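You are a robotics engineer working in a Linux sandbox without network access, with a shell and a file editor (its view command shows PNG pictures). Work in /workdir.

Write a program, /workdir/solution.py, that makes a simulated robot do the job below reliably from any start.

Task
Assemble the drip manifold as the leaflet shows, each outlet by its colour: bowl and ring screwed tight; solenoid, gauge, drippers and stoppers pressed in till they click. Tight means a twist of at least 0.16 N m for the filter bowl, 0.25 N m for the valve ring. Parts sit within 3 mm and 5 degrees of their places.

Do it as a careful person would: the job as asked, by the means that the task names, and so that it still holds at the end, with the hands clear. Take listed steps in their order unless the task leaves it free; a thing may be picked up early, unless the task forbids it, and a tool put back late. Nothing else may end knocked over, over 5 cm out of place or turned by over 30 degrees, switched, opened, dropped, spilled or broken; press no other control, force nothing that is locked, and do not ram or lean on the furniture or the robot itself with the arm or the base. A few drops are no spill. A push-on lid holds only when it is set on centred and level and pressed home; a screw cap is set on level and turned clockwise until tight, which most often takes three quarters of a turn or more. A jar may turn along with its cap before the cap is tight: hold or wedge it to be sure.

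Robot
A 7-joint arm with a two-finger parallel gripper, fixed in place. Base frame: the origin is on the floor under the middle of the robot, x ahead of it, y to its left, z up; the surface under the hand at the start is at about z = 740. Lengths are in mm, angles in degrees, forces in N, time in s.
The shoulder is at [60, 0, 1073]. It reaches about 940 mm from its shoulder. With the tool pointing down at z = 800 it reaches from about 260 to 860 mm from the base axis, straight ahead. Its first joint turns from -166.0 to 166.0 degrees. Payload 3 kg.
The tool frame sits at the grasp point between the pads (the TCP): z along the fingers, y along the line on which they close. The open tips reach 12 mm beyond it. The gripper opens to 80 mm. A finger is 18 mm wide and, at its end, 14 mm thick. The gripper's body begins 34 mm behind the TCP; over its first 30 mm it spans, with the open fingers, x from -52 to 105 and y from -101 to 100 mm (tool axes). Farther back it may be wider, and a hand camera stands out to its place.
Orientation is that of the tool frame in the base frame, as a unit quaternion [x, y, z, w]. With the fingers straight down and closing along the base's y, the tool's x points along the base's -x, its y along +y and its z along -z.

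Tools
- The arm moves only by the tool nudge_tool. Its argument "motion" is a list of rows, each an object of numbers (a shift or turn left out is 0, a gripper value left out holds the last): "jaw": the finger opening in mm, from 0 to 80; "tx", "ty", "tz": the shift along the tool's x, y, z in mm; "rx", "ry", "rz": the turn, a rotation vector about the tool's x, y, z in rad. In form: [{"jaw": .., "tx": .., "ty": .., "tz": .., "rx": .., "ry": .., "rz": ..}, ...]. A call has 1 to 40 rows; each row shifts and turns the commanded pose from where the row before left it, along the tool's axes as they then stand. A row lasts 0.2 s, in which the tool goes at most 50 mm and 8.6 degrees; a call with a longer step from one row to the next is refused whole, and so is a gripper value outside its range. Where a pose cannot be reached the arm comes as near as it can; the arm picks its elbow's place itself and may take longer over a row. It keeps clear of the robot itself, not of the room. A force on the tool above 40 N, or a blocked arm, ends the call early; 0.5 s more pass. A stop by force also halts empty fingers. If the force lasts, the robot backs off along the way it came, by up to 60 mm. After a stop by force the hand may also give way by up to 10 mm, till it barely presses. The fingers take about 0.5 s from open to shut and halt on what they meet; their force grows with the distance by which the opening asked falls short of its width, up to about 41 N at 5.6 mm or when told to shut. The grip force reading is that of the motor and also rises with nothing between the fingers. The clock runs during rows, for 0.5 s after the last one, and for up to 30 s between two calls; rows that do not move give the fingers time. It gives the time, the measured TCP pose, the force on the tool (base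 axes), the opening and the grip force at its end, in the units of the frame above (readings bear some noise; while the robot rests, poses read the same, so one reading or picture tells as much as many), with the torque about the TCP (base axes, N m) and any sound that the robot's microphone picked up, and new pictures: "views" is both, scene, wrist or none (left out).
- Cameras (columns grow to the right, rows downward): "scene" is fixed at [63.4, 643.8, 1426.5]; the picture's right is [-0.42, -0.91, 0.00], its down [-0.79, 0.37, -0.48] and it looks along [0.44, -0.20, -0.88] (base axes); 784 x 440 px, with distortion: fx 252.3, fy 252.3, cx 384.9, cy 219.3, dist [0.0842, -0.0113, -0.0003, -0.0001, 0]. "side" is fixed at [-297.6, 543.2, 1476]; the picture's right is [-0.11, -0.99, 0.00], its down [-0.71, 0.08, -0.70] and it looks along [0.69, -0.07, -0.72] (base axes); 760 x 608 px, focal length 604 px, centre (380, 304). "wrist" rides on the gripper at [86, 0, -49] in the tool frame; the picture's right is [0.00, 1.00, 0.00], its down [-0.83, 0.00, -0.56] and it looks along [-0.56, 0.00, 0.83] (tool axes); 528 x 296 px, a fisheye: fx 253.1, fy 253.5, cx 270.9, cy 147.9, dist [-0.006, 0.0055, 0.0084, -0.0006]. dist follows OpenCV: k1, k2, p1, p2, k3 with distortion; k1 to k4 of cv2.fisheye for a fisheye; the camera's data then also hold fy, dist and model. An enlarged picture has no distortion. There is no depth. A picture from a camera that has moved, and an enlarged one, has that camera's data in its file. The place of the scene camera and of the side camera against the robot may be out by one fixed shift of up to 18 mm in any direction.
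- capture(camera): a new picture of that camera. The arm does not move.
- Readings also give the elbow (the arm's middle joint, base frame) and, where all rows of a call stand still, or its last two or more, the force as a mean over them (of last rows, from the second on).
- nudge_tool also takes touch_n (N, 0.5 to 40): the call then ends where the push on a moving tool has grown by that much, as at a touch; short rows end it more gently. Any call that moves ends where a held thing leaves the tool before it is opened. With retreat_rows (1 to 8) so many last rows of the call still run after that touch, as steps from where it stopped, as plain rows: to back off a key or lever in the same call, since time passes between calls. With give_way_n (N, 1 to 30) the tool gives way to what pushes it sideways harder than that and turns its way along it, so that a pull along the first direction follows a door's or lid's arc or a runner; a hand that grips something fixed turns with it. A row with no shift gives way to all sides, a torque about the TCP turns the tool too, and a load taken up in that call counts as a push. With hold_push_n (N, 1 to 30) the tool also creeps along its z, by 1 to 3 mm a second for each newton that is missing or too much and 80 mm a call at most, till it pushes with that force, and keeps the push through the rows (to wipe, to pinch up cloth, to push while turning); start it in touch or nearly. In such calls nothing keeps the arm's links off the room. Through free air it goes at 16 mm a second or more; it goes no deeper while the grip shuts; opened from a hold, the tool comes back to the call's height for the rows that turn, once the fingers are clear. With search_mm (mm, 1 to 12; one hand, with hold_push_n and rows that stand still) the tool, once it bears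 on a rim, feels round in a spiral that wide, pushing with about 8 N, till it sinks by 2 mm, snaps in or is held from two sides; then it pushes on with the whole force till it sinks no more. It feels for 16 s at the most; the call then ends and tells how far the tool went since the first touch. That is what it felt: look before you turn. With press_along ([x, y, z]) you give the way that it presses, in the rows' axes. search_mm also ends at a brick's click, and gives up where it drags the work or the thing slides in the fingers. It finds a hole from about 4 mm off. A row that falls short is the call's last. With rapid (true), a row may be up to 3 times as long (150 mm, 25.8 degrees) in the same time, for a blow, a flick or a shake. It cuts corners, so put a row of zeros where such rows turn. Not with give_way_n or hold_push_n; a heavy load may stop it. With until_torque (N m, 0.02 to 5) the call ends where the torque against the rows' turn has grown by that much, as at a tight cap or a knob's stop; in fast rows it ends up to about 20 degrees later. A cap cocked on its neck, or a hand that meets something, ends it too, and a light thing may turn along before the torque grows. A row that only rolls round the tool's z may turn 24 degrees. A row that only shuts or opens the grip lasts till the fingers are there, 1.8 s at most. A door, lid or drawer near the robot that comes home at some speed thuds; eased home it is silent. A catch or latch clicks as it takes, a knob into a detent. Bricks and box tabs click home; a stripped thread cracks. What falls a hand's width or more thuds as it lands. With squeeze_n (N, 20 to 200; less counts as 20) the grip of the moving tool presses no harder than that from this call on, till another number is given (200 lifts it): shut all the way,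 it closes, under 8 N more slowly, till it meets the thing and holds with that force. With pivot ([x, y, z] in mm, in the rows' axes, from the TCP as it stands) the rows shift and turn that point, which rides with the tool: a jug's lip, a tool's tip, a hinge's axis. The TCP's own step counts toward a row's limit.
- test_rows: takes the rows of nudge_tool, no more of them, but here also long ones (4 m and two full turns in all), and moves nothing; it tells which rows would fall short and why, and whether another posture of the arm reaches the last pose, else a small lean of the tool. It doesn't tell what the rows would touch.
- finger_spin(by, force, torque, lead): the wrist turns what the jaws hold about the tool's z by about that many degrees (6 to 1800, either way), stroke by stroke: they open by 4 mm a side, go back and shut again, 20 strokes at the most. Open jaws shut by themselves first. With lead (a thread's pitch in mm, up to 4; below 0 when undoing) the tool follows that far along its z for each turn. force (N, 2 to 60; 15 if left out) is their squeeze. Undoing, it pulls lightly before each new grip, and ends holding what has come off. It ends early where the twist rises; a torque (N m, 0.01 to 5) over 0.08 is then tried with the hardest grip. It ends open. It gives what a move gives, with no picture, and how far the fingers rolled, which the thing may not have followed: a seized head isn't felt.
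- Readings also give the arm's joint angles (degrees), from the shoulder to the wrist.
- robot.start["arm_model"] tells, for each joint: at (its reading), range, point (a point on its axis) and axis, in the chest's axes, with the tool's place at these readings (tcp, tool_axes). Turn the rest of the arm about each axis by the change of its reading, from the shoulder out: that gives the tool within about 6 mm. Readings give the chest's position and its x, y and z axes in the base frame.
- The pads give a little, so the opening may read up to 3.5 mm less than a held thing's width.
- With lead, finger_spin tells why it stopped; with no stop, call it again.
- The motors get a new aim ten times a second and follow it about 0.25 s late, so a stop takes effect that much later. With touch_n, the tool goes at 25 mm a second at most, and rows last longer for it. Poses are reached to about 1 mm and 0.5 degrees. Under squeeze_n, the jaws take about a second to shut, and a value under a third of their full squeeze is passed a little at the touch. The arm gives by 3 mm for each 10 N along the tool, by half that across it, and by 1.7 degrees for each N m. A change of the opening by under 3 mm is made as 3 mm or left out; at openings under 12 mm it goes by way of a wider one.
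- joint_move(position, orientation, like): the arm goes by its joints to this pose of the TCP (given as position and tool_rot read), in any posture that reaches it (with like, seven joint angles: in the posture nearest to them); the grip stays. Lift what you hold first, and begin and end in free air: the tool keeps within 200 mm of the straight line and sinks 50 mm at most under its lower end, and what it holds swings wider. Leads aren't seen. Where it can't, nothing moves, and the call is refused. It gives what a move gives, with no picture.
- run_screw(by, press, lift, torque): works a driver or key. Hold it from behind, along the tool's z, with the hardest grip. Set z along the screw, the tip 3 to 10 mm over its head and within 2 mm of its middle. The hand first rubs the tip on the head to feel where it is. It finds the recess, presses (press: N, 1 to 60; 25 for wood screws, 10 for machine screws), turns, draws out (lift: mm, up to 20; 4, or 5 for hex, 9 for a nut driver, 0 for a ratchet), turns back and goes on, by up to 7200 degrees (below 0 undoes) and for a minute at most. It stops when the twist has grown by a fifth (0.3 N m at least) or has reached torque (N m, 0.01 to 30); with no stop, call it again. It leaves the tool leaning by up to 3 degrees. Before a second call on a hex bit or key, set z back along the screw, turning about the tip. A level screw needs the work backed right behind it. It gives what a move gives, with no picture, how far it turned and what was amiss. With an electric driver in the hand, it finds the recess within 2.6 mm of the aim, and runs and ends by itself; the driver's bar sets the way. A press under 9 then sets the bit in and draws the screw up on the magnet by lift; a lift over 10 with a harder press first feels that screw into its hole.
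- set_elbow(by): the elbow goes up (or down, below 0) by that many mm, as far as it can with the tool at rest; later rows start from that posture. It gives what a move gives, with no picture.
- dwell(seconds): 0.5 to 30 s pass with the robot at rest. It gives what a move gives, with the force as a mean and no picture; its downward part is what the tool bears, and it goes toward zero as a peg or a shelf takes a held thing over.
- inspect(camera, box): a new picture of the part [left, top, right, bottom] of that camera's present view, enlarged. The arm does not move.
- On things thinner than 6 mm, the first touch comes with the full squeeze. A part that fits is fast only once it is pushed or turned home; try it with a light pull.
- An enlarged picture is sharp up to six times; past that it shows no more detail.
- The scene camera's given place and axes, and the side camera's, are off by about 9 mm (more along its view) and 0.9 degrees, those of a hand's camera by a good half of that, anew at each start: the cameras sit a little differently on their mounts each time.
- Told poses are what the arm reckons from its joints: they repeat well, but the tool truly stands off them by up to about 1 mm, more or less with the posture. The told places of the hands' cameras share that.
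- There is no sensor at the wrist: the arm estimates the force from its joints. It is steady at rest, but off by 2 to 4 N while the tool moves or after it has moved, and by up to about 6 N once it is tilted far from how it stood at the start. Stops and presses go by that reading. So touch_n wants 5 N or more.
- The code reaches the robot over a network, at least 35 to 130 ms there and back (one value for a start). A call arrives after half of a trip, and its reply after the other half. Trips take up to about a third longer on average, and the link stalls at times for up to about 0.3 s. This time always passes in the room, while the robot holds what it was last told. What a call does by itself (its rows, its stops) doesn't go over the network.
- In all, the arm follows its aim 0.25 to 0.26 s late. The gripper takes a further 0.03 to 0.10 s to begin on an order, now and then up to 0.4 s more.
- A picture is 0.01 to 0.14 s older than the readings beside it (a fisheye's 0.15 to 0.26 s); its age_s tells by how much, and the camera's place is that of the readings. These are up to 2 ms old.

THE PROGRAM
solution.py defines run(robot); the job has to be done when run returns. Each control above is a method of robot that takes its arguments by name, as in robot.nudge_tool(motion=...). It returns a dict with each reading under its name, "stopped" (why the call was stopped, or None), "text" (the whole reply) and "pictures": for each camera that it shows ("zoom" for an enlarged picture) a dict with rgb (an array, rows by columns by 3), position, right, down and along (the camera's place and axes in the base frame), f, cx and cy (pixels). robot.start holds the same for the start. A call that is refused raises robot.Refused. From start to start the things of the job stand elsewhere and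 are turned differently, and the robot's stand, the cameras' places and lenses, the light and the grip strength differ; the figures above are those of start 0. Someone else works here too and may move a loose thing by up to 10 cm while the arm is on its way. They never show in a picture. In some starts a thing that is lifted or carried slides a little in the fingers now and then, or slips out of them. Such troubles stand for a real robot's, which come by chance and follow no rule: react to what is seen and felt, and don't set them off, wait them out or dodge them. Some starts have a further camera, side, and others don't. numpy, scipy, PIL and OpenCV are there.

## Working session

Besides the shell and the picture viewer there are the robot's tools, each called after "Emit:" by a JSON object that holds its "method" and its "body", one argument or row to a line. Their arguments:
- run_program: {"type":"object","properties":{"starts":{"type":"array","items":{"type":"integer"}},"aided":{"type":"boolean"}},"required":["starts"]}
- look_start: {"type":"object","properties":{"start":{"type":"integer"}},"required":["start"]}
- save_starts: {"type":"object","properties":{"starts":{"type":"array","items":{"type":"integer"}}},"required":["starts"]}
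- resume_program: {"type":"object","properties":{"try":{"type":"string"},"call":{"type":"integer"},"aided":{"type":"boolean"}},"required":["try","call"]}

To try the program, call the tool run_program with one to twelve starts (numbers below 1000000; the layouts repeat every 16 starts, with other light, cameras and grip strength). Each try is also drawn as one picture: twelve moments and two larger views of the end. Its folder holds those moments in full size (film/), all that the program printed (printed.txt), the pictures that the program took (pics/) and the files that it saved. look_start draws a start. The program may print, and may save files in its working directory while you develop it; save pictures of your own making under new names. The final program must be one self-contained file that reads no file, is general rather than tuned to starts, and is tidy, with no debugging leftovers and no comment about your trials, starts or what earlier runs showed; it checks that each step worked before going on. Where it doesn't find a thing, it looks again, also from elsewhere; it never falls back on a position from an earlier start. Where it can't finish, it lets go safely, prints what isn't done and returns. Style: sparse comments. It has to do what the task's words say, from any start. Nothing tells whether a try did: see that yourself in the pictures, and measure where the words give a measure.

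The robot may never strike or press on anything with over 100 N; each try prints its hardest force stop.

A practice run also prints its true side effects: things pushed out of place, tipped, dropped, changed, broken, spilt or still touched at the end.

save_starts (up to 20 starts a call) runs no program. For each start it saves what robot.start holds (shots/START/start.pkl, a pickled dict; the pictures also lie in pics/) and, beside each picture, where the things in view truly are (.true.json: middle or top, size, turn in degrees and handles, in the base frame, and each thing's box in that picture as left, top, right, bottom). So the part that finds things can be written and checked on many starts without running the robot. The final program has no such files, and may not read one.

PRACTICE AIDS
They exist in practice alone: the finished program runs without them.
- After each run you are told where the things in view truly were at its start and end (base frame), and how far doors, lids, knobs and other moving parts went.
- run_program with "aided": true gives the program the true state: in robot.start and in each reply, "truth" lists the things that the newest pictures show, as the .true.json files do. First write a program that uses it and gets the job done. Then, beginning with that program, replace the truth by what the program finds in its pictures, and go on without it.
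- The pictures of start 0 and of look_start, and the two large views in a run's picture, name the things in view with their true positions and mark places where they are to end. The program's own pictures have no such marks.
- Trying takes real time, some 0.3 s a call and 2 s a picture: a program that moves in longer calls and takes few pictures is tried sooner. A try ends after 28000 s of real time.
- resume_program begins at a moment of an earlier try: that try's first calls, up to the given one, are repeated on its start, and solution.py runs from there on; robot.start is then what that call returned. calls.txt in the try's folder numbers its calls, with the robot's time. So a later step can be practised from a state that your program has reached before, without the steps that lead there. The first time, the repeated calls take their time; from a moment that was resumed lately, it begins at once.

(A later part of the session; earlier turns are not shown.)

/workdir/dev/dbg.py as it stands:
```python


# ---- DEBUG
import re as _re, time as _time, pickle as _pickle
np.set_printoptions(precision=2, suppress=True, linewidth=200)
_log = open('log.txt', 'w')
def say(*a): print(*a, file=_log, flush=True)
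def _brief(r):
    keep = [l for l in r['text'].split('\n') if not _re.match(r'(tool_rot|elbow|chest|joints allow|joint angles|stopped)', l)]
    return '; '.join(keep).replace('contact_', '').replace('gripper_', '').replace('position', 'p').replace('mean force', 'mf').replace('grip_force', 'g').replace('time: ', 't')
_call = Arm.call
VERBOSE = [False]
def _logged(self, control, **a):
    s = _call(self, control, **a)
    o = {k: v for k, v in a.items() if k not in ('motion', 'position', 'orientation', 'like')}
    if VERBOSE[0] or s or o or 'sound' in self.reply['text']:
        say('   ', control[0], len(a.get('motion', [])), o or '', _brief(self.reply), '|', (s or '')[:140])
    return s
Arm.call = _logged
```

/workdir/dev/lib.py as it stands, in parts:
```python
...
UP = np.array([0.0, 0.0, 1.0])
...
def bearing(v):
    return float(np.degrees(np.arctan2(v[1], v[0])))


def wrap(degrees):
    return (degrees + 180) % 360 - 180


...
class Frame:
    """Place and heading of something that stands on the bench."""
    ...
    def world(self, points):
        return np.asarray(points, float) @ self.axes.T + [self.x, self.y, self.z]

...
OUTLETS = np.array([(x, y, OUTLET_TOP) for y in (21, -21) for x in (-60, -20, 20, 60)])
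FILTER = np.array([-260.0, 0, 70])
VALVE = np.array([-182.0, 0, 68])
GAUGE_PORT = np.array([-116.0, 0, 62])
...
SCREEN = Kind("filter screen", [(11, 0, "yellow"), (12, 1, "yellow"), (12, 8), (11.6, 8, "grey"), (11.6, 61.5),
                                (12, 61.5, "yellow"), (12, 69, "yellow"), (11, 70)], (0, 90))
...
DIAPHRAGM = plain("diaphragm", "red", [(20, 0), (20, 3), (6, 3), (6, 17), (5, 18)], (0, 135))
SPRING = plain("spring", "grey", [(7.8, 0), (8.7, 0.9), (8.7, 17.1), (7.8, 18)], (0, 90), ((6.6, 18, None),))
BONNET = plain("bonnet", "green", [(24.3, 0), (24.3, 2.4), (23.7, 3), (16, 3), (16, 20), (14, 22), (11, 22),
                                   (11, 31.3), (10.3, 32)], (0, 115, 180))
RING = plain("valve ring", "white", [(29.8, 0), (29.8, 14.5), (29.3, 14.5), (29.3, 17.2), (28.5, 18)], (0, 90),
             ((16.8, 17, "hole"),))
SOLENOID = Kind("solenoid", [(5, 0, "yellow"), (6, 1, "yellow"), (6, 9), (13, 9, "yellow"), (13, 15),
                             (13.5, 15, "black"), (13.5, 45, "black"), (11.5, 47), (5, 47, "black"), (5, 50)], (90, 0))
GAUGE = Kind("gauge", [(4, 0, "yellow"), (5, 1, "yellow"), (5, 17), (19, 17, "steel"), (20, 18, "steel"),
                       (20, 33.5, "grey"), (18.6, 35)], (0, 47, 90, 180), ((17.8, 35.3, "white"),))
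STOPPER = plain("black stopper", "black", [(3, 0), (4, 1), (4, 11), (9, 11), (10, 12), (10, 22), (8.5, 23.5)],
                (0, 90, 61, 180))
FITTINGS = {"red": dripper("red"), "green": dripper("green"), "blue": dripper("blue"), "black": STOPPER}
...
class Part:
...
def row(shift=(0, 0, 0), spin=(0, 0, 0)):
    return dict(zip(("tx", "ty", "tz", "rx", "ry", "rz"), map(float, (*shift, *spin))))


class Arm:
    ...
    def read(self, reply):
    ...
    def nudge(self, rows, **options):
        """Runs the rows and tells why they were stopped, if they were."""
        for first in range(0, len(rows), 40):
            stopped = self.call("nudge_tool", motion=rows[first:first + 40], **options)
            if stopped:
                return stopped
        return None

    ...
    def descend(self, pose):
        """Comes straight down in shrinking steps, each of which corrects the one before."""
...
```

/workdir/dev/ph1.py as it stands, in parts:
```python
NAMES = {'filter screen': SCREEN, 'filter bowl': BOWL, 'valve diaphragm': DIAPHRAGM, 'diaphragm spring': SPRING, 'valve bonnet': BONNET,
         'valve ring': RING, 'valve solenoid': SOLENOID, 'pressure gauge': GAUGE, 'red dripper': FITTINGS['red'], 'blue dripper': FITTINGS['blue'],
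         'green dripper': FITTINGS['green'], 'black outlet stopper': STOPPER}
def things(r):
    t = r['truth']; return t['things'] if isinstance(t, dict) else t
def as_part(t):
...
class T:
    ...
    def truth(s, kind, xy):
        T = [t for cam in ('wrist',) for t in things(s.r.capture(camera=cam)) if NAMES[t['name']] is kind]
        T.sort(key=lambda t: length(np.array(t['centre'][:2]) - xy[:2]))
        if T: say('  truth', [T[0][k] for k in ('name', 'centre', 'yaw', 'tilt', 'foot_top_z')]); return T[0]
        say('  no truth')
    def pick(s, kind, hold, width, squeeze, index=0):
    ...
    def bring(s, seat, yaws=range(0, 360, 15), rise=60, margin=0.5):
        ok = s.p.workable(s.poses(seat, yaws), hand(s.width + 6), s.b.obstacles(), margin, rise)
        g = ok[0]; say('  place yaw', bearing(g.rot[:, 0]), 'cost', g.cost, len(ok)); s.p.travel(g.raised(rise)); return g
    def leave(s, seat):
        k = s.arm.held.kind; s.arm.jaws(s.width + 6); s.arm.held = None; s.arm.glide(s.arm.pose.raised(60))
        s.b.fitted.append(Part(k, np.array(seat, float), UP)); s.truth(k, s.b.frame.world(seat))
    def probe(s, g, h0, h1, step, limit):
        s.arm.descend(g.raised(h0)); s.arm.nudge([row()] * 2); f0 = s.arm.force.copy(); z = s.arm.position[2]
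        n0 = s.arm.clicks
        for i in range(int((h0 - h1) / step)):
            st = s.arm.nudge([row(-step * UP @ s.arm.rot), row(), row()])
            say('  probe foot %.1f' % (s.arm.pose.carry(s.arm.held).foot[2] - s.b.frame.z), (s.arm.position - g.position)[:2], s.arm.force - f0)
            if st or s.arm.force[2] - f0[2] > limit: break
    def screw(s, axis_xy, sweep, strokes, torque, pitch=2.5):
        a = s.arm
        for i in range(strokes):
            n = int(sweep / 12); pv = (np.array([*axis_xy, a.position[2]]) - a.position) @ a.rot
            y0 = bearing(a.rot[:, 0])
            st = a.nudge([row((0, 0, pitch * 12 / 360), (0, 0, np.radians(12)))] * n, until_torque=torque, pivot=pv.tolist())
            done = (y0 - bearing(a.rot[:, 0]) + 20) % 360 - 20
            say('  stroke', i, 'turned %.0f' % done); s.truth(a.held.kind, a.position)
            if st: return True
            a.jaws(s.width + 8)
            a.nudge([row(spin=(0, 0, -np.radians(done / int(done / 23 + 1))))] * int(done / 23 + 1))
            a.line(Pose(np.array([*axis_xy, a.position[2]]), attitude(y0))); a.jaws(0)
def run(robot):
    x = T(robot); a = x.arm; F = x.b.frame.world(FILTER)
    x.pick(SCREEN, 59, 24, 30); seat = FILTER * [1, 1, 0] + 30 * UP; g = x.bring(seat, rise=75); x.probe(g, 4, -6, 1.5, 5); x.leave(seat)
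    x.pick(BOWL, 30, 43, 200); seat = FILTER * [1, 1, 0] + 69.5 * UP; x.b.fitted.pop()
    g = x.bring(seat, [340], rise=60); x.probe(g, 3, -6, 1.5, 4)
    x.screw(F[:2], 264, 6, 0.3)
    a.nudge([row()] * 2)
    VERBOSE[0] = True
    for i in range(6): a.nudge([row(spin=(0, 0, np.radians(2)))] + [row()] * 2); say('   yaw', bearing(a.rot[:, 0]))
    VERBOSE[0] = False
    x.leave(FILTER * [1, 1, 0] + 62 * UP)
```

```bash
cd /workdir; cat $(ls -d runs/* | tail -1)/log.txt | cut -c1-300
```

```text
== pick filter screen t 0.0
  truth ['filter screen', [666.0, 536.0, 775.0], -60.0, 0, [740.0, 810.0]]
    n 1 {'squeeze_n': 30} t9.6; p: [664.6, 535.7, 802.6]; force: [1.0, 0.4, -0.6]; mf: [0.74, 0.56, -0.74]; moment: [0.2, 0.12, 0.12]; width: 23.4; g: 26.9 | 
  held [15.22  0.   60.32] [-0.26  0.   -0.96]
  place yaw -30.00000000000003 cost 0.7000251240955759 24
  probe foot 33.1 [0.06 0.  ] [ 0.28  0.13 -0.13]
  probe foot 31.6 [-0.14 -0.1 ] [ 0.65  0.08 -0.15]
  probe foot 30.2 [-0.24 -0.1 ] [0.73 0.08 0.4 ]
  probe foot 29.1 [-0.14  0.  ] [0.77 0.11 1.3 ]
  probe foot 29.0 [0.06 0.  ] [ 0.04 -0.03  5.14]
  truth ['filter screen', [551.0, 200.0, 805.0], 45.0, 0, [770.0, 840.0]]
== pick filter bowl t 28.8
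  truth ['filter bowl', [651.0, 409.0, 763.0], 149.0, 0, [740.0, 787.0]]
    n 1 {'squeeze_n': 200} t37.5; p: [651.2, 409.1, 773.7]; force: [0.6, 0.1, 0.1]; mf: [0.58, 0.03, 0.15]; moment: [0.21, 0.04, -0.04]; width: 42.2; g: 35.3 | 
  held [-0.31  0.   33.3 ] [ 0.  0. -1.]
  place yaw -19.999999999999993 cost 0.15926446737215033 1
  probe foot 71.2 [-0.76 -0.44] [-0.1   0.26  0.33]
  probe foot 69.5 [-1.06 -0.14] [-1.27  1.02  0.41]
  probe foot 69.5 [-1.06 -0.14] [-4.18  1.45  3.34]
  probe foot 69.5 [-1.06 -0.14] [-5.81  0.78  7.85]
    n 22 {'until_torque': 0.3, 'pivot': [0.7748131632354709, -0.4995600779770606, 0.010212275385582]} t56.6; p: [550.8, 199.4, 841.2]; force: [-4.4, 2.5, 9.3]; moment: [-0.18, 0.22, -0.12]; width: 42.2; g: 34.7 | 
  stroke 0 turned 264
  truth ['filter bowl', [551.0, 200.0, 831.0], -120.0, 0, [808.0, 855.0]]
    n 22 {'until_torque': 0.3, 'pivot': [0.22249352408593878, 0.022285235915093342, 0.0]} t68.2; p: [550.7, 199.7, 836.4]; force: [0.6, 0.0, 3.3]; moment: [0.19, 0.15, 0.08]; width: 43.0; g: 35.6 | 
  stroke 1 turned 264
  truth ['filter bowl', [551.0, 200.0, 829.0], -24.0, 0, [806.0, 853.0]]
    n 22 {'until_torque': 0.3, 'pivot': [-0.16527107096135787, -0.15061671594257844, 0.00027925249947019515]} t81.0; p: [550.8, 199.8, 834.2]; force: [-1.9, -0.7, 4.0]; moment: [0.16, -0.31, -0.11]; width: 43.6; g: 34.7 | 
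  stroke 2 turned 264
  truth ['filter bowl', [551.0, 200.0, 828.0], 71.0, 0, [804.0, 851.0]]
    n 22 {'until_torque': 0.3, 'pivot': [-0.07350440008885821, -0.18600217352580453, 0.000542781032284633]} t95.4; p: [550.8, 200.1, 832.0]; force: [-2.6, -2.1, 3.2]; moment: [0.1, -0.3, 0.01]; width: 43.6; g: 34.6 | 
  stroke 3 turned 264
  truth ['filter bowl', [551.0, 200.0, 826.0], 167.0, 0, [802.0, 849.0]]
    n 22 {'until_torque': 0.3, 'pivot': [0.2785632433318445, -0.11135594135538453, -0.0015407106387827173]} t103.2; p: [550.0, 200.4, 831.6]; force: [-1.8, 2.9, -0.6]; moment: [0.18, -0.07, -0.25]; width: 42.4; g: 33.4 | stopped in row 3: the torque grew by the amount asked; the commanded pose is no
  stroke 4 turned 23
  truth ['filter bowl', [551.0, 200.0, 826.0], 147.0, 0, [802.0, 849.0]]
    n 3  t105.4; p: [550.1, 200.4, 831.6]; force: [-2.3, 1.8, -0.5]; mf: [-2.23, 1.85, -0.54]; moment: [0.2, -0.16, 0.13]; width: 42.4; g: 33.6 | 
   yaw -45.901096211338306
    n 3  t106.6; p: [550.1, 200.4, 831.6]; force: [-2.1, 1.4, -0.1]; mf: [-2.01, 1.5, -0.27]; moment: [0.08, -0.09, 0.24]; width: 42.4; g: 33.7 | 
   yaw -47.54133219358391
    n 3  t107.7; p: [550.2, 200.3, 831.6]; force: [-1.8, 1.3, -0.3]; mf: [-1.65, 1.26, -0.35]; moment: [0.02, -0.03, 0.22]; width: 42.4; g: 33.2 | 
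   yaw -49.54267016801575
    n 3  t108.9; p: [550.7, 199.9, 831.8]; force: [0.2, -0.3, -0.7]; mf: [0.46, -0.4, -0.63]; moment: [0.14, -0.09, 0.68]; width: 42.2; g: 32.7 | 
   yaw -51.182838552638835
    n 3  t110.0; p: [550.4, 200.2, 831.8]; force: [-0.9, 0.8, -0.9]; mf: [-0.52, 0.73, -0.81]; moment: [0.19, -0.04, 1.06]; width: 42.2; g: 32.4 | 
   yaw -52.566623012704355
    n 3  t111.2; p: [550.8, 199.7, 831.8]; force: [0.8, -0.5, -0.8]; mf: [0.92, -0.44, -0.8]; moment: [0.14, -0.03, 0.93]; width: 42.6; g: 33.0 | 
   yaw -54.411840089473095
  truth ['filter bowl', [551.0, 200.0, 826.0], 143.0, 0, [802.0, 849.0]]
```

```bash
cd /workdir/dev; python - <<'E'
s=open('ph1.py').read()
s=s[:s.index('def run(robot):')]
s=s.replace("say('  stroke', i, 'turned %.0f' % done); s.truth(a.held.kind, a.position)","say('  stroke', i, 'turned %.0f' % done)")
s+='''    def wring(s, n, deg):
        a = s.arm; y0 = bearing(a.rot[:, 0]); t0 = s.truth(a.held.kind, a.position)
        for i in range(n):
            a.nudge([row(spin=(0, 0, np.radians(deg)))] + [row()] * 2)
            t = [t for t in things(s.r.capture(camera='wrist')) if NAMES[t['name']] is a.held.kind][0] if i % 3 == 2 else None
            say('   tool %.1f' % wrap(y0 - bearing(a.rot[:, 0])), 'Mz', a.reply['moment'][2], 'w', a.opening, t and (t['yaw'], t['centre']))
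def run(robot):
    x = T(robot); a = x.arm; F = x.b.frame.world(FILTER); V = x.b.frame.world(VALVE); flat = np.array([1, 1, 0])
    x.pick(DIAPHRAGM, 20, 12, 30); seat = VALVE * flat + 58 * UP; g = x.bring(seat, rise=60); x.probe(g, 5, -4, 1.5, 4); x.leave(seat); x.b.fitted.pop()
    x.pick(SPRING, 17.5, 18, 20); seat = VALVE * flat + 61 * UP; g = x.bring(seat, rise=60); x.probe(g, 6, -3, 1.5, 3); x.leave(seat); x.b.fitted.pop()
    x.pick(BONNET, 18, 32, 200); seat = VALVE * flat + 68 * UP; g = x.bring(seat, rise=60); x.probe(g, 6, -8, 1.5, 5); x.leave(seat); x.b.fitted.pop()
    x.pick(RING, 12, 60, 200); seat = VALVE * flat + 66 * UP; g = x.bring(seat, [340], rise=70); x.probe(g, 6, -8, 1.5, 4)
    x.truth(RING, V); x.truth(BONNET, V)
    x.screw(V[:2], 264, 6, 0.3)
    x.wring(15, 2)
    x.leave(VALVE * flat + 57 * UP); x.truth(BONNET, V); x.truth(SPRING, V); x.truth(DIAPHRAGM, V)
    x.pick(SCREEN, 59, 24, 30); seat = FILTER * flat + 30 * UP; g = x.bring(seat, rise=75); a.descend(g); x.leave(seat)
'''
open('ph1.py','w').write(s)
E
cat lib.py dbg.py ph1.py > ../solution.py
```

```text
(no output)
```

Emit:
{"method": "run_program", "body": {
  "starts": [6],
  "aided": true
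}}

```text
start 6: the program ran to its end; ended at 187 s after 159 calls; force stops 0; side effects: none; picture: runs/010_start6/film.png
truly, at the start (base frame, mm): filter screen middle [666.0, 536.0, 775.0], turned -60.0 degrees; valve diaphragm middle [671.0, 182.0, 749.0], turned -95.0 degrees; diaphragm spring middle [710.0, 330.0, 749.0], turned -179.0 degrees; valve bonnet middle [436.0, 433.0, 756.0], turned -40.0 degrees; filter bowl middle [651.0, 409.0, 763.0], turned 149.0 degrees; valve ring middle [368.0, 248.0, 749.0], turned 130.0 degrees; valve solenoid middle [693.0, -121.0, 753.0], turned -120.0 degrees; pressure gauge middle [762.0, -235.0, 758.0], turned 113.0 degrees; red dripper middle [451.0, 122.0, 750.0], turned 139.0 degrees; blue dripper middle [327.0, -236.0, 750.0], turned -48.0 degrees; black outlet stopper middle [423.0, -51.0, 752.0], turned -57.0 degrees; green dripper middle [778.0, -339.0, 750.0], turned 115.0 degrees; green dripper middle [684.0, -203.0, 750.0], turned 136.0 degrees; red dripper middle [723.0, -301.0, 750.0], turned -21.0 degrees; blue dripper middle [546.0, -455.0, 750.0], turned -118.0 degrees; black outlet stopper middle [377.0, -80.0, 752.0], turned -77.0 degrees
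truly, at the end (base frame, mm): filter screen middle [550.0, 200.0, 805.0], turned 29.0 degrees; valve diaphragm middle [550.0, 122.0, 810.0], turned -110.0 degrees; diaphragm spring middle [550.0, 122.0, 814.0], turned -157.0 degrees; valve bonnet middle [550.0, 122.0, 824.0], turned -101.0 degrees; filter bowl middle [651.0, 409.0, 763.0], turned 149.0 degrees; valve ring middle [550.0, 122.0, 807.0], turned -72.0 degrees; valve solenoid middle [693.0, -121.0, 753.0], turned -120.0 degrees; pressure gauge middle [762.0, -235.0, 758.0], turned 113.0 degrees; red dripper middle [451.0, 122.0, 750.0], turned 139.0 degrees; blue dripper middle [327.0, -236.0, 750.0], turned -48.0 degrees; black outlet stopper middle [423.0, -51.0, 752.0], turned -57.0 degrees; green dripper middle [778.0, -339.0, 750.0], turned 115.0 degrees; green dripper middle [684.0, -203.0, 750.0], turned 136.0 degrees; red dripper middle [723.0, -301.0, 750.0], turned -21.0 degrees; blue dripper middle [546.0, -455.0, 750.0], turned -118.0 degrees; black outlet stopper middle [377.0, -80.0, 752.0], turned -77.0 degrees
```

```bash
cd /workdir; cat $(ls -d runs/* | tail -1)/log.txt | sed "s/'pivot': [^]]*]//" | cut -c1-250
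```

```text
== pick diaphragm t 0.0
  truth ['valve diaphragm', [671.0, 182.0, 749.0], -95.0, 0, [740.0, 758.0]]
    n 1 {'squeeze_n': 30} t10.0; p: [670.9, 181.8, 763.5]; force: [1.1, 1.2, -0.3]; mf: [1.17, 1.31, -0.12]; moment: [0.13, 0.19, 0.09]; width: 8.6; g: 30.3 | 
  held [-0.17  0.   23.1 ] [-0.  0. -1.]
  place yaw -165.00000000000003 cost 2.728205152293727 24
  probe foot 61.5 [ 0.38 -0.35] [ 0.27 -0.22 -0.17]
  probe foot 61.0 [ 0.38 -0.25] [-0.43 -0.18  2.2 ]
  probe foot 61.0 [ 0.48 -0.25] [-1.02 -0.32  4.97]
  truth ['valve diaphragm', [550.0, 122.0, 810.0], -110.0, 0, [801.0, 819.0]]
== pick spring t 23.4
  truth ['diaphragm spring', [710.0, 330.0, 749.0], -179.0, 0, [740.0, 758.0]]
    n 1 {'squeeze_n': 20} t33.5; p: [710.0, 330.2, 761.6]; force: [1.3, 0.4, -0.3]; mf: [1.31, 0.51, -0.19]; moment: [0.12, 0.08, -0.21]; width: 16.6; g: 17.5 | 
  held [ 0.04  0.   21.2 ] [-0.  0. -1.]
  place yaw 180.0 cost 2.1671318223046194 24
  probe foot 65.9 [-0.05  0.1 ] [ 0.08  0.3  -0.11]
  probe foot 64.8 [0.35 0.1 ] [-0.43  0.15  0.3 ]
  probe foot 64.6 [0.35 0.1 ] [-1.89 -0.05  4.23]
  truth ['diaphragm spring', [550.0, 122.0, 814.0], -157.0, 0, [805.0, 823.0]]
== pick bonnet t 47.2
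  truth ['valve bonnet', [436.0, 433.0, 756.0], -40.0, 0, [740.0, 772.0]]
    n 1 {'squeeze_n': 200} t57.7; p: [437.0, 433.1, 761.7]; force: [0.9, 0.1, 0.2]; mf: [0.98, 0.05, 0.19]; moment: [-0.02, 0.13, 0.02]; width: 30.8; g: 34.8 | 
  held [ 0.51  0.   21.3 ] [ 0.  0. -1.]
  place yaw 180.0 cost 0.4829483608222891 24
  probe foot 72.6 [-0.49  0.  ] [ 0.23  0.27 -0.05]
  probe foot 70.8 [-0.69  0.  ] [0.3  0.66 0.  ]
  probe foot 69.6 [-0.69  0.1 ] [0.25 0.77 0.25]
  probe foot 68.0 [-0.49  0.  ] [0.29 0.54 1.07]
  probe foot 68.0 [-0.39  0.  ] [-0.72  0.15  5.31]
  truth ['valve bonnet', [550.0, 122.0, 824.0], -101.0, 0, [808.0, 840.0]]
== pick valve ring t 74.7
  truth ['valve ring', [368.0, 248.0, 749.0], 130.0, 0, [740.0, 758.0]]
    n 1 {'squeeze_n': 200} t83.8; p: [367.7, 248.2, 755.6]; force: [-0.2, -1.1, -0.1]; mf: [-0.21, -0.93, -0.1]; moment: [0.23, -0.14, -0.01]; width: 58.8; g: 35.0 | 
  held [-0.07  0.   15.2 ] [ 0.  0. -1.]
  place yaw -19.999999999999993 cost 0.7868437292120598 1
  probe foot 69.8 [-0.37 -0.18] [ 0.03 -0.09  0.  ]
  probe foot 68.8 [-0.57 -0.38] [ 0.17 -0.1   0.31]
  probe foot 67.3 [-0.17 -0.38] [ 0.25 -0.12  0.46]
  probe foot 64.8 [-0.57 -0.28] [-0.35  0.74  0.27]
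  probe foot 64.8 [-0.57 -0.28] [-3.51  1.3   3.29]
  probe foot 64.8 [-0.57 -0.28] [-4.36  1.1   5.6 ]
  truth ['valve ring', [550.0, 122.0, 814.0], -116.0, 0, [805.0, 823.0]]
  truth ['valve bonnet', [551.0, 122.0, 824.0], -101.0, 0, [808.0, 840.0]]
    n 22 {'until_torque': 0.3, } t106.8; p: [550.4, 121.8, 818.6]; force: [-5.2, 0.6, 8.7]; moment: [0.19, 0.27, -0.07]; width: 58.8; g: 34.9 | 
  stroke 0 turned 263
    n 22 {'until_torque': 0.3, } t118.4; p: [550.8, 122.2, 814.0]; force: [-3.5, 1.3, -0.8]; moment: [0.19, -0.06, -0.01]; width: 58.8; g: 35.2 | 
  stroke 1 turned 264
    n 22 {'until_torque': 0.3, } t132.7; p: [550.6, 121.6, 811.6]; force: [1.4, -0.1, 0.4]; moment: [0.22, -0.01, -0.16]; width: 58.8; g: 34.8 | 
  stroke 2 turned 264
    n 22 {'until_torque': 0.3, } t146.1; p: [550.8, 121.7, 810.4]; force: [1.0, -0.2, 0.6]; moment: [0.26, 0.05, 0.08]; width: 59.2; g: 34.7 | stopped in row 19: the torque grew by the amount asked; the commanded pose is now the measured one
  stroke 3 turned 216
  truth ['valve ring', [550.0, 122.0, 807.0], -42.0, 0, [798.0, 816.0]]
   tool 1.7 Mz 0.02 w 59.2 None
   tool 3.9 Mz 0.11 w 59.2 None
   tool 5.4 Mz -0.04 w 59.2 (-48.0, [550.0, 122.0, 807.0])
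   tool 7.7 Mz -0.16 w 59.2 None
   tool 9.8 Mz 0.03 w 59.2 None
   tool 11.7 Mz -0.2 w 59.2 (-54.0, [550.0, 122.0, 807.0])
   tool 13.9 Mz 0.05 w 59.0 None
   tool 15.7 Mz -0.06 w 59.0 None
   tool 17.8 Mz 0.02 w 59.0 (-60.0, [550.0, 122.0, 807.0])
   tool 19.9 Mz 0.11 w 59.0 None
   tool 21.7 Mz 0.08 w 59.0 None
   tool 23.8 Mz -0.12 w 59.0 (-66.0, [550.0, 122.0, 807.0])
   tool 25.9 Mz -0.2 w 59.0 None
   tool 27.6 Mz 0.0 w 59.2 None
   tool 29.8 Mz -0.04 w 59.0 (-72.0, [550.0, 122.0, 807.0])
  truth ['valve ring', [550.0, 122.0, 807.0], -72.0, 0, [798.0, 816.0]]
  truth ['valve bonnet', [550.0, 122.0, 824.0], -101.0, 0, [808.0, 840.0]]
  truth ['diaphragm spring', [550.0, 122.0, 814.0], -157.0, 0, [805.0, 823.0]]
  truth ['valve diaphragm', [550.0, 122.0, 810.0], -110.0, 0, [801.0, 819.0]]
== pick filter screen t 166.2
  truth ['filter screen', [666.0, 536.0, 775.0], -60.0, 0, [740.0, 810.0]]
    n 1 {'squeeze_n': 30} t176.6; p: [664.9, 534.8, 802.7]; force: [0.7, 0.2, -0.8]; mf: [0.69, 0.2, -0.69]; moment: [0.28, 0.01, 0.01]; width: 23.6; g: 28.0 | 
  held [14.47  0.   60.62] [-0.26  0.   -0.97]
  place yaw -59.99999999999999 cost 0.7065272680982317 24
  truth ['filter screen', [550.0, 200.0, 805.0], 29.0, 0, [770.0, 840.0]]
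```

```bash
cd /workdir/dev; awk '$2>150 && $2<170' ../runs/010_start6/calls.txt | tr '\n' ';'; cat > ph2.py <<'E'
import numpy as np
from scipy.spatial.transform import Rotation
def run(robot):
    log=open('log.txt','w')
    def say(*a): print(*a,file=log,flush=True)
    say(list(robot.start))
    yaw=lambda r: np.degrees(np.arctan2(*Rotation.from_quat(r['tool_rot']).as_matrix()[1::-1,0]))
    r=robot.dwell(seconds=0.5); say(r['text']); y0=yaw(r)
    r=robot.nudge_tool(motion=[{'jaw':68}]); r=robot.nudge_tool(motion=[{'rz':-0.4}]*7); r=robot.nudge_tool(motion=[{'jaw':0}]); y0=yaw(r)
    for i in range(45):
        r=robot.nudge_tool(motion=[{'rz':float(np.radians(2.5))},{}])
        M=[r['moment'][2]]+[robot.nudge_tool(motion=[{}])['moment'][2] for _ in range(2)]
        t=None
        if i%3==2:
            t=robot.capture(camera='wrist')['truth']; t=t['things'] if isinstance(t,dict) else t
            t=[(a['yaw'],a['centre']) for a in t if a['name'] in ('valve ring','valve bonnet')]
        say('%.1f'%((y0-yaw(r))%360),M,r['gripper_width'],t,[l for l in r['text'].split('\n') if 'sound' in l or 'stop' in l])
        if i>40: break
E
cp ph2.py ../solution.py
```

```text
119 150.8 s nudge_tool;120 151.9 s nudge_tool;121 153.1 s nudge_tool;122 153.1 s capture;123 154.3 s nudge_tool;124 155.5 s nudge_tool;125 156.7 s nudge_tool;126 156.8 s capture;127 157.9 s nudge_tool;128 159.1 s nudge_tool;129 160.2 s nudge_tool;130 160.3 s capture;131 161.4 s nudge_tool;132 162.6 s nudge_tool;133 163.8 s nudge_tool;134 163.8 s capture;135 165.1 s nudge_tool;136 166.2 s nudge_tool;137 166.3 s capture;138 166.3 s capture;139 166.4 s capture;140 166.4 s capture;141 167.5 s nudge_tool;
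```

Emit:
{"method": "resume_program", "body": {
  "try": "runs/010_start6",
  "call": 134,
  "aided": true
}}

```text
start 6: the program ran to its end; ended at 274 s after 144 calls; force stops 0; side effects: drip body is still touched; drip ring is still touched; picture: runs/011_start6/film.png
truly, at the start (base frame, mm): filter screen middle [666.0, 536.0, 775.0], turned -60.0 degrees; valve diaphragm middle [671.0, 182.0, 749.0], turned -95.0 degrees; diaphragm spring middle [710.0, 330.0, 749.0], turned -179.0 degrees; valve bonnet middle [436.0, 433.0, 756.0], turned -40.0 degrees; filter bowl middle [651.0, 409.0, 763.0], turned 149.0 degrees; valve ring middle [368.0, 248.0, 749.0], turned 130.0 degrees; valve solenoid middle [693.0, -121.0, 753.0], turned -120.0 degrees; pressure gauge middle [762.0, -235.0, 758.0], turned 113.0 degrees; red dripper middle [451.0, 122.0, 750.0], turned 139.0 degrees; blue dripper middle [327.0, -236.0, 750.0], turned -48.0 degrees; black outlet stopper middle [423.0, -51.0, 752.0], turned -57.0 degrees; green dripper middle [778.0, -339.0, 750.0], turned 115.0 degrees; green dripper middle [684.0, -203.0, 750.0], turned 136.0 degrees; red dripper middle [723.0, -301.0, 750.0], turned -21.0 degrees; blue dripper middle [546.0, -455.0, 750.0], turned -118.0 degrees; black outlet stopper middle [377.0, -80.0, 752.0], turned -77.0 degrees
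truly, at the end (base frame, mm): filter screen middle [666.0, 536.0, 775.0], turned -60.0 degrees; valve diaphragm middle [551.0, 121.0, 810.0], turned -115.0 degrees; diaphragm spring middle [551.0, 121.0, 814.0], turned -163.0 degrees; valve bonnet middle [551.0, 121.0, 824.0], turned -108.0 degrees; filter bowl middle [651.0, 409.0, 763.0], turned 149.0 degrees; valve ring middle [551.0, 121.0, 807.0], turned -137.0 degrees; valve solenoid middle [693.0, -121.0, 753.0], turned -120.0 degrees; pressure gauge middle [762.0, -235.0, 758.0], turned 113.0 degrees; red dripper middle [451.0, 122.0, 750.0], turned 139.0 degrees; blue dripper middle [327.0, -236.0, 750.0], turned -48.0 degrees; black outlet stopper middle [423.0, -51.0, 752.0], turned -57.0 degrees; green dripper middle [778.0, -339.0, 750.0], turned 115.0 degrees; green dripper middle [684.0, -203.0, 750.0], turned 136.0 degrees; red dripper middle [723.0, -301.0, 750.0], turned -21.0 degrees; blue dripper middle [546.0, -455.0, 750.0], turned -118.0 degrees; black outlet stopper middle [377.0, -80.0, 752.0], turned -77.0 degrees
```

```bash
cd /workdir; cat $(ls -d runs/* | tail -1)/log.txt | cut -c1-250
```

```text
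['stopped', 'text', 'time', 'position', 'tool_rot', 'contact_force', 'moment', 'gripper_width', 'grip_force', 'joint angles', 'elbow', 'chest position', 'chest axes', 'taken', 'truth', 'pictures', 'arm_model']
time: 164.9
position: [550.2, 121.3, 810.2]
tool_rot: [0.686, 0.728, 0.003, -0.002]
contact_force: [-1.9, -2.0, 0.8]
mean force: [-1.71, -2.04, 0.65]
moment: [0.2, -0.21, -0.06]
gripper_width: 59.0
grip_force: 34.4
joint angles: [59.4, 29.2, -41.3, 133.4, 41.0, 29.9, 71.6]
elbow: [213.1, 152.0, 1318.0]
chest position: [-0.1, -0.0, 1073.0]
chest axes: [[1.0, 0.0, 0.0001], [0.0, 1.0, 0.0001], [-0.0001, -0.0001, 1.0]]
2.6 [-0.16, -0.03, -0.09] 59.0 None []
5.2 [0.01, 0.13, 0.03] 59.0 None []
7.6 [-0.13, -0.09, -0.18] 59.0 [(-101.0, [550.0, 122.0, 824.0]), (-79.0, [550.0, 122.0, 807.0])] []
10.0 [-0.05, -0.05, 0.07] 59.0 None []
12.6 [-0.17, -0.06, 0.05] 59.0 None []
15.1 [-0.06, -0.01, -0.1] 59.2 [(-101.0, [550.0, 122.0, 824.0]), (-86.0, [550.0, 122.0, 807.0])] []
17.3 [-0.04, -0.14, -0.12] 59.0 None []
19.9 [0.0, -0.09, -0.13] 59.0 None []
22.5 [0.05, 0.1, 0.15] 59.0 [(-101.0, [551.0, 122.0, 824.0]), (-93.0, [550.0, 122.0, 807.0])] []
25.0 [-0.09, 0.01, 0.0] 59.0 None []
27.7 [0.15, 0.09, 0.13] 59.0 None []
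30.0 [0.09, 0.09, -0.01] 59.0 [(-101.0, [551.0, 122.0, 824.0]), (-101.0, [550.0, 122.0, 807.0])] []
32.3 [0.15, 0.04, 0.02] 59.0 None []
35.0 [-0.08, -0.04, -0.03] 59.0 None []
37.5 [0.11, 0.01, -0.1] 59.0 [(-101.0, [551.0, 122.0, 824.0]), (-108.0, [550.0, 122.0, 807.0])] []
40.1 [0.0, 0.06, -0.01] 59.0 None []
42.5 [0.07, 0.03, 0.0] 59.0 None []
45.1 [-0.18, -0.18, -0.03] 58.8 [(-101.0, [551.0, 122.0, 824.0]), (-115.0, [550.0, 122.0, 807.0])] []
47.1 [0.34, 0.24, 0.14] 58.8 None []
49.4 [0.12, 0.23, 0.09] 58.8 None []
51.9 [0.23, 0.24, 0.07] 58.8 [(-101.0, [551.0, 122.0, 824.0]), (-121.0, [550.0, 122.0, 807.0])] []
54.2 [0.2, 0.04, 0.25] 58.8 None []
56.8 [0.22, -0.04, -0.24] 58.8 None []
59.3 [0.01, -0.17, 0.02] 58.8 [(-102.0, [551.0, 121.0, 824.0]), (-127.0, [550.0, 121.0, 807.0])] []
61.5 [0.68, 0.22, 0.33] 58.8 None []
63.5 [0.72, 0.99, 0.77] 58.8 None []
65.9 [0.92, 0.24, 0.68] 58.8 [(-104.0, [550.0, 121.0, 824.0]), (-132.0, [550.0, 121.0, 807.0])] []
68.4 [0.91, 0.92, 0.71] 58.8 None []
70.9 [0.8, 0.72, 0.6] 59.0 None []
73.7 [0.26, 0.02, 0.24] 59.2 [(-104.0, [550.0, 121.0, 824.0]), (-133.0, [550.0, 121.0, 807.0])] []
76.1 [0.72, 0.31, 0.09] 59.2 None []
78.9 [0.56, 0.15, 0.31] 59.2 None []
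81.8 [0.41, 0.12, -0.3] 59.2 [(-105.0, [550.0, 121.0, 824.0]), (-133.0, [550.0, 121.0, 807.0])] []
84.3 [0.43, 0.28, 0.19] 58.8 None []
86.3 [0.72, -0.16, -0.38] 58.8 None []
88.1 [0.79, 0.36, 0.51] 58.8 [(-106.0, [550.0, 122.0, 824.0]), (-135.0, [549.0, 122.0, 807.0])] []
90.9 [0.87, 0.35, 0.08] 58.8 None []
93.2 [0.34, 0.16, 0.11] 58.8 None []
95.9 [1.03, 0.73, 0.55] 59.2 [(-107.0, [551.0, 121.0, 824.0]), (-137.0, [551.0, 122.0, 807.0])] []
98.6 [0.62, 0.12, 0.16] 59.2 None []
101.6 [0.49, -0.06, 0.32] 59.2 None []
103.9 [0.44, 0.22, -0.09] 59.2 [(-108.0, [551.0, 121.0, 824.0]), (-137.0, [551.0, 121.0, 807.0])] []
```

```bash
cd /workdir/dev; python - <<'E'
s=open('ph1.py').read()
s=s[:s.index('def run(robot):')]
s=s.replace("f0 = s.arm.force.copy()","f0 = s.arm.force.copy(); say('  f0', f0)")
s+='''def run(robot):
    x = T(robot); a = x.arm; flat = np.array([1, 1, 0]); x.b.frame = Frame(550.3, -60, 270, 740.4)
    x.b.fitted += [Part(BONNET, VALVE * flat + 68 * UP, UP), Part(RING, VALVE * flat + 58 * UP, UP)]
    for kind, hold, w, port, depth, idx in [(SOLENOID, 30, 27, VALVE + 32 * UP, 9, 0), (GAUGE, 26, 40, GAUGE_PORT, 12, 0), (FITTINGS['red'], 18.5, 20, OUTLETS[1], 11, 0),
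                                       (STOPPER, 17, 20, OUTLETS[3], 11, 0), (FITTINGS['green'], 18.5, 20, OUTLETS[0], 11, 1), (FITTINGS['blue'], 18.5, 20, OUTLETS[2], 11, 0)]:
        if x.pick(kind, hold, w, 200, idx) is None: continue
        seat = port - depth * UP; g = x.bring(seat, rise=70); x.probe(g, depth + 2, -14, 2, 33); x.leave(seat)
'''
open('ph1.py','w').write(s)
E
cat lib.py dbg.py ph1.py > ../solution.py
```

```text
(no output)
```

Emit:
{"method": "resume_program", "body": {
  "try": "runs/010_start6",
  "call": 140,
  "aided": true
}}

```text
start 6: the program crashed; ended at 166 s after 1 calls; force stops 0; side effects: none; picture: runs/012_start6/film.png
truly, at the start (base frame, mm): filter screen middle [666.0, 536.0, 775.0], turned -60.0 degrees; valve diaphragm middle [671.0, 182.0, 749.0], turned -95.0 degrees; diaphragm spring middle [710.0, 330.0, 749.0], turned -179.0 degrees; valve bonnet middle [436.0, 433.0, 756.0], turned -40.0 degrees; filter bowl middle [651.0, 409.0, 763.0], turned 149.0 degrees; valve ring middle [368.0, 248.0, 749.0], turned 130.0 degrees; valve solenoid middle [693.0, -121.0, 753.0], turned -120.0 degrees; pressure gauge middle [762.0, -235.0, 758.0], turned 113.0 degrees; red dripper middle [451.0, 122.0, 750.0], turned 139.0 degrees; blue dripper middle [327.0, -236.0, 750.0], turned -48.0 degrees; black outlet stopper middle [423.0, -51.0, 752.0], turned -57.0 degrees; green dripper middle [778.0, -339.0, 750.0], turned 115.0 degrees; green dripper middle [684.0, -203.0, 750.0], turned 136.0 degrees; red dripper middle [723.0, -301.0, 750.0], turned -21.0 degrees; blue dripper middle [546.0, -455.0, 750.0], turned -118.0 degrees; black outlet stopper middle [377.0, -80.0, 752.0], turned -77.0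 degrees
truly, at the end (base frame, mm): filter screen middle [666.0, 536.0, 775.0], turned -60.0 degrees; valve bonnet middle [550.0, 122.0, 824.0], turned -101.0 degrees; filter bowl middle [651.0, 409.0, 763.0], turned 149.0 degrees; valve ring middle [550.0, 122.0, 807.0], turned -72.0 degrees; valve solenoid middle [693.0, -121.0, 753.0], turned -120.0 degrees; pressure gauge middle [762.0, -235.0, 758.0], turned 113.0 degrees; red dripper middle [451.0, 122.0, 750.0], turned 139.0 degrees; blue dripper middle [327.0, -236.0, 750.0], turned -48.0 degrees; black outlet stopper middle [423.0, -51.0, 752.0], turned -57.0 degrees; green dripper middle [778.0, -339.0, 750.0], turned 115.0 degrees; green dripper middle [684.0, -203.0, 750.0], turned 136.0 degrees; red dripper middle [723.0, -301.0, 750.0], turned -21.0 degrees; blue dripper middle [546.0, -455.0, 750.0], turned -118.0 degrees; black outlet stopper middle [377.0, -80.0, 752.0], turned -77.0 degrees; drip manifold body middle [550.0, 51.0, 775.0], turned -90.0 degrees; manifold leaflet middle [846.0, 92.0, 873.0], turned -89.0 degrees
Traceback (most recent call last):
  File "solution.py", line 1061, in run
    x = T(robot); a = x.arm; flat = np.array([1, 1, 0]); x.b.frame = Frame(550.3, -60, 270, 740.4)
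  File "solution.py", line 996, in __init__
    s.refresh()
    ~~~~~~~~~^^
  File "solution.py", line 998, in refresh
    s.b.loose = [as_part(t) for t in things(s.r.capture(camera='side')) if t['foot_top_z'][0] < 750]
                 ~~~~~~~^^^
  File "solution.py", line 986, in as_part
    k = NAMES[t['name']]
        ~~~~~^^^^^^^^^^^
KeyError: 'drip manifold body'
```

```bash
cd /workdir; cat $(ls -d runs/* | tail -1)/log.txt | cut -c1-250
```

```text
(no output)
```

```bash
cd /workdir/dev; sed -i "s/t = r\['truth'\]; return t\['things'\] if isinstance(t, dict) else t/t = r['truth']; return [a for a in (t['things'] if isinstance(t, dict) else t) if a['name'] in NAMES or say('  other', a)]/" ph1.py; cat lib.py dbg.py ph1.py > ../solution.py
```

```text
(no output)
```

Emit:
{"method": "resume_program", "body": {
  "try": "runs/010_start6",
  "call": 140,
  "aided": true
}}

```text
start 6: the program crashed; ended at 208 s after 37 calls; force stops 0; side effects: none; picture: runs/013_start6/film.png
truly, at the start (base frame, mm): filter screen middle [666.0, 536.0, 775.0], turned -60.0 degrees; valve diaphragm middle [671.0, 182.0, 749.0], turned -95.0 degrees; diaphragm spring middle [710.0, 330.0, 749.0], turned -179.0 degrees; valve bonnet middle [436.0, 433.0, 756.0], turned -40.0 degrees; filter bowl middle [651.0, 409.0, 763.0], turned 149.0 degrees; valve ring middle [368.0, 248.0, 749.0], turned 130.0 degrees; valve solenoid middle [693.0, -121.0, 753.0], turned -120.0 degrees; pressure gauge middle [762.0, -235.0, 758.0], turned 113.0 degrees; red dripper middle [451.0, 122.0, 750.0], turned 139.0 degrees; blue dripper middle [327.0, -236.0, 750.0], turned -48.0 degrees; black outlet stopper middle [423.0, -51.0, 752.0], turned -57.0 degrees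; green dripper middle [778.0, -339.0, 750.0], turned 115.0 degrees; green dripper middle [684.0, -203.0, 750.0], turned 136.0 degrees; red dripper middle [723.0, -301.0, 750.0], turned -21.0 degrees; blue dripper middle [546.0, -455.0, 750.0], turned -118.0 degrees; black outlet stopper middle [377.0, -80.0, 752.0], turned -77.0 degrees
truly, at the end (base frame, mm): filter screen middle [666.0, 536.0, 775.0], turned -60.0 degrees; valve bonnet middle [550.0, 121.0, 824.0], turned -101.0 degrees; filter bowl middle [651.0, 409.0, 763.0], turned 149.0 degrees; valve ring middle [550.0, 121.0, 807.0], turned -72.0 degrees; valve solenoid middle [693.0, -121.0, 753.0], turned -120.0 degrees; pressure gauge middle [550.0, 55.0, 808.0], turned 142.0 degrees; red dripper middle [451.0, 122.0, 750.0], turned 139.0 degrees; blue dripper middle [327.0, -236.0, 750.0], turned -48.0 degrees; black outlet stopper middle [423.0, -51.0, 752.0], turned -57.0 degrees; green dripper middle [778.0, -339.0, 750.0], turned 115.0 degrees; green dripper middle [684.0, -203.0, 750.0], turned 136.0 degrees; red dripper middle [723.0, -301.0, 750.0], turned -21.0 degrees; blue dripper middle [546.0, -455.0, 750.0], turned -118.0 degrees; black outlet stopper middle [377.0, -80.0, 752.0], turned -77.0 degrees; drip manifold body middle [550.0, 50.0, 775.0], turned -90.0 degrees; manifold leaflet middle [846.0, 92.0, 873.0], turned -89.0 degrees
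Traceback (most recent call last):
  File "solution.py", line 1066, in run
    seat = port - depth * UP; g = x.bring(seat, rise=70); x.probe(g, depth + 2, -14, 2, 33); x.leave(seat)
                                                                                             ~~~~~~~^^^^^^
  File "solution.py", line 1033, in leave
    k = s.arm.held.kind; s.arm.jaws(s.width + 6); s.arm.held = None; s.arm.glide(s.arm.pose.raised(60))
                                                                     ~~~~~~~~~~~^^^^^^^^^^^^^^^^^^^^^^^
  File "solution.py", line 806, in glide
    raise Trouble(f"the hand didn't get there: {stopped}")
<run_path>.Trouble: the hand didn't get there: None
```

```bash
cd /workdir; f=$(ls -d runs/* | tail -1)/log.txt; grep other $f | head -2; grep -v other $f | cut -c1-250
```

```text
  other {'name': 'drip manifold body', 'centre': [550.0, 51.0, 775.0], 'size': [402.0, 110.0, 70.0], 'yaw': -90.0, 'tilt': 0, 'foot_top_z': [740.0, 810.0]}
  other {'name': 'manifold leaflet', 'centre': [846.0, 92.0, 873.0], 'size': [420.0, 193.0, 265.0], 'yaw': -89.0, 'tilt': 0, 'foot_top_z': [740.0, 1005.0]}
== pick solenoid t 166.4
no grasp
== pick gauge t 166.4
  truth ['pressure gauge', [762.0, -235.0, 758.0], 113.0, 0, [740.0, 775.0]]
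    n 1 {'squeeze_n': 200} t179.5; p: [761.7, -235.7, 768.9]; force: [1.2, -0.4, 0.4]; mf: [1.09, -0.45, 0.47]; moment: [0.29, 0.27, 0.04]; width: 39.2; g: 34.9 | 
  held [ 0.71  0.   28.5 ] [ 0.  0. -1.]
  place yaw 75.0 cost 0.3086695857168239 12
  f0 [ 0.47  0.52 -0.27]
  probe foot 61.5 [-0.42  0.08] [-0.17 -0.05  0.09]
  probe foot 59.9 [-0.62  0.18] [-0.19 -0.15 -0.07]
  probe foot 57.8 [-0.52  0.18] [-0.07 -0.22 -0.36]
  probe foot 55.4 [-0.52  0.08] [-0.1  -0.65 -0.47]
  probe foot 53.9 [-0.62  0.18] [-0.42 -1.02 -0.62]
  probe foot 51.6 [-0.52  0.08] [-0.88 -0.75 -0.01]
  probe foot 51.5 [-0.22  0.18] [-1.98 -0.91  4.77]
  probe foot 51.5 [-0.02 -0.12] [-3.85 -1.17 10.12]
  probe foot 51.5 [-0.02 -0.22] [-4.66  0.34 14.85]
  probe foot 51.4 [ 0.08 -0.22] [-7.03 -1.56 18.12]
  probe foot 50.3 [-0.42  0.18] [-8.74 -1.15 22.44]
  probe foot 50.2 [-0.42  0.18] [-10.42  -1.73  27.97]
  probe foot 50.2 [-0.42  0.18] [-11.61  -1.83  31.45]
  probe foot 50.1 [-0.32  0.28] [-13.37  -2.03  36.59]
```

```bash
cd /workdir/dev; python - <<'E'
s=open('ph1.py').read()
s=s.replace("            if st or s.arm.force[2] - f0[2] > limit: break","""            ex = [l for l in s.arm.reply['text'].split('\\n') if not _re.match(r'(time|position|tool_rot|elbow|chest|joint|contact_f|mean f|moment|grip)', l)]
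            if ex: say('     ', ex, [k for k in s.arm.reply if k not in s.r.start])
            if st or s.arm.force[2] - f0[2] > limit: break
        s.arm.nudge([row((s.arm.force[2] - f0[2]) * .38 * UP @ s.arm.rot), row(), row()]); say('  unloaded', s.arm.force - f0)""")
s=s.replace("(SOLENOID, 30, 27, VALVE + 32 * UP, 9, 0), (GAUGE, 26, 40, GAUGE_PORT, 12, 0), ","")
s=s.replace("x.probe(g, depth + 2, -14, 2, 33)","x.probe(g, depth - 5, -14, 2, 28)")
open('ph1.py','w').write(s)
E
cat lib.py dbg.py ph1.py > ../solution.py
```

```text
(no output)
```

Emit:
{"method": "resume_program", "body": {
  "try": "runs/010_start6",
  "call": 140,
  "aided": true
}}

```text
start 6: the program crashed; ended at 212 s after 37 calls; force stops 0; side effects: none; picture: runs/014_start6/film.png
truly, at the start (base frame, mm): filter screen middle [666.0, 536.0, 775.0], turned -60.0 degrees; valve diaphragm middle [671.0, 182.0, 749.0], turned -95.0 degrees; diaphragm spring middle [710.0, 330.0, 749.0], turned -179.0 degrees; valve bonnet middle [436.0, 433.0, 756.0], turned -40.0 degrees; filter bowl middle [651.0, 409.0, 763.0], turned 149.0 degrees; valve ring middle [368.0, 248.0, 749.0], turned 130.0 degrees; valve solenoid middle [693.0, -121.0, 753.0], turned -120.0 degrees; pressure gauge middle [762.0, -235.0, 758.0], turned 113.0 degrees; red dripper middle [451.0, 122.0, 750.0], turned 139.0 degrees; blue dripper middle [327.0, -236.0, 750.0], turned -48.0 degrees; black outlet stopper middle [423.0, -51.0, 752.0], turned -57.0 degrees; green dripper middle [778.0, -339.0, 750.0], turned 115.0 degrees; green dripper middle [684.0, -203.0, 750.0], turned 136.0 degrees; red dripper middle [723.0, -301.0, 750.0], turned -21.0 degrees; blue dripper middle [546.0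, -455.0, 750.0], turned -118.0 degrees; black outlet stopper middle [377.0, -80.0, 752.0], turned -77.0 degrees
truly, at the end (base frame, mm): filter screen middle [666.0, 536.0, 775.0], turned -60.0 degrees; valve bonnet middle [550.0, 122.0, 824.0], turned -101.0 degrees; filter bowl middle [651.0, 409.0, 763.0], turned 149.0 degrees; valve ring middle [550.0, 122.0, 807.0], turned -72.0 degrees; valve solenoid middle [693.0, -121.0, 753.0], turned -120.0 degrees; pressure gauge middle [762.0, -235.0, 758.0], turned 113.0 degrees; red dripper middle [451.0, 122.0, 750.0], turned 139.0 degrees; blue dripper middle [327.0, -236.0, 750.0], turned -48.0 degrees; black outlet stopper middle [571.0, -120.0, 807.0], turned -42.0 degrees; green dripper middle [778.0, -339.0, 750.0], turned 115.0 degrees; green dripper middle [684.0, -203.0, 750.0], turned 136.0 degrees; red dripper middle [723.0, -301.0, 750.0], turned -21.0 degrees; blue dripper middle [546.0, -455.0, 750.0], turned -118.0 degrees; black outlet stopper middle [377.0, -80.0, 752.0], turned -77.0 degrees; drip manifold body middle [550.0, 51.0, 775.0], turned -90.0 degrees; gauge holder middle [615.0, -285.0, 749.0], turned -90.0 degrees
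Traceback (most recent call last):
  File "solution.py", line 1068, in run
    if x.pick(kind, hold, w, 200, idx) is None: continue
       ~~~~~~^^^^^^^^^^^^^^^^^^^^^^^^^
  File "solution.py", line 1017, in pick
    g = ok[0]; s.arm.jaws(width + 14); s.p.travel(g.raised(60))
                                       ~~~~~~~~~~^^^^^^^^^^^^^^
  File "solution.py", line 959, in travel
    raise Trouble("no clear way was found")
<run_path>.Trouble: no clear way was found
```

```bash
cd /workdir; f=$(ls -d runs/* | tail -1)/log.txt; grep -v other $f | cut -c1-250
```

```text
== pick red dripper t 166.4
no grasp
== pick black stopper t 166.4
  truth ['black outlet stopper', [423.0, -51.0, 752.0], -57.0, 0, [740.0, 763.0]]
    n 1 {'squeeze_n': 200} t185.8; p: [423.0, -51.4, 760.6]; force: [0.8, 0.1, 0.0]; mf: [0.81, 0.03, 0.0]; moment: [0.01, 0.05, -0.06]; width: 18.8; g: 35.2 | 
  held [-0.11  0.   20.2 ] [-0.  0. -1.]
  place yaw -135.0 cost 1.4030829126762567 14
  f0 [-1.58 -2.53 -0.69]
  probe foot 59.8 [-0.56 -0.36] [0.96 1.36 0.17]
  probe foot 57.8 [-0.46 -0.06] [0.35 0.48 0.53]
  probe foot 56.2 [-0.26  0.04] [-0.44 -0.01  1.54]
  probe foot 56.1 [-0.26  0.04] [-1.85  0.93  7.17]
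  probe foot 56.1 [-0.26  0.04] [-3.09  1.72 12.07]
  probe foot 56.0 [-0.16 -0.06] [-3.74  2.11 14.85]
  probe foot 55.9 [-0.16 -0.16] [-4.85  2.81 19.71]
  probe foot 54.7 [-0.76 -0.46] [-6.57  3.58 22.72]
      ['heard: snap'] ['mean force', "joints allow a turn about the tool's z of", 'heard']
  probe foot 54.7 [-0.76 -0.46] [-6.84  4.27 27.35]
  probe foot 53.0 [-0.56 -0.06] [-6.28  4.54 28.67]
  unloaded [0.64 1.42 2.53]
  truth ['black outlet stopper', [571.0, -120.0, 807.0], -42.0, 0, [795.0, 819.0]]
== pick green dripper t 211.2
no grasp
== pick blue dripper t 211.2
```

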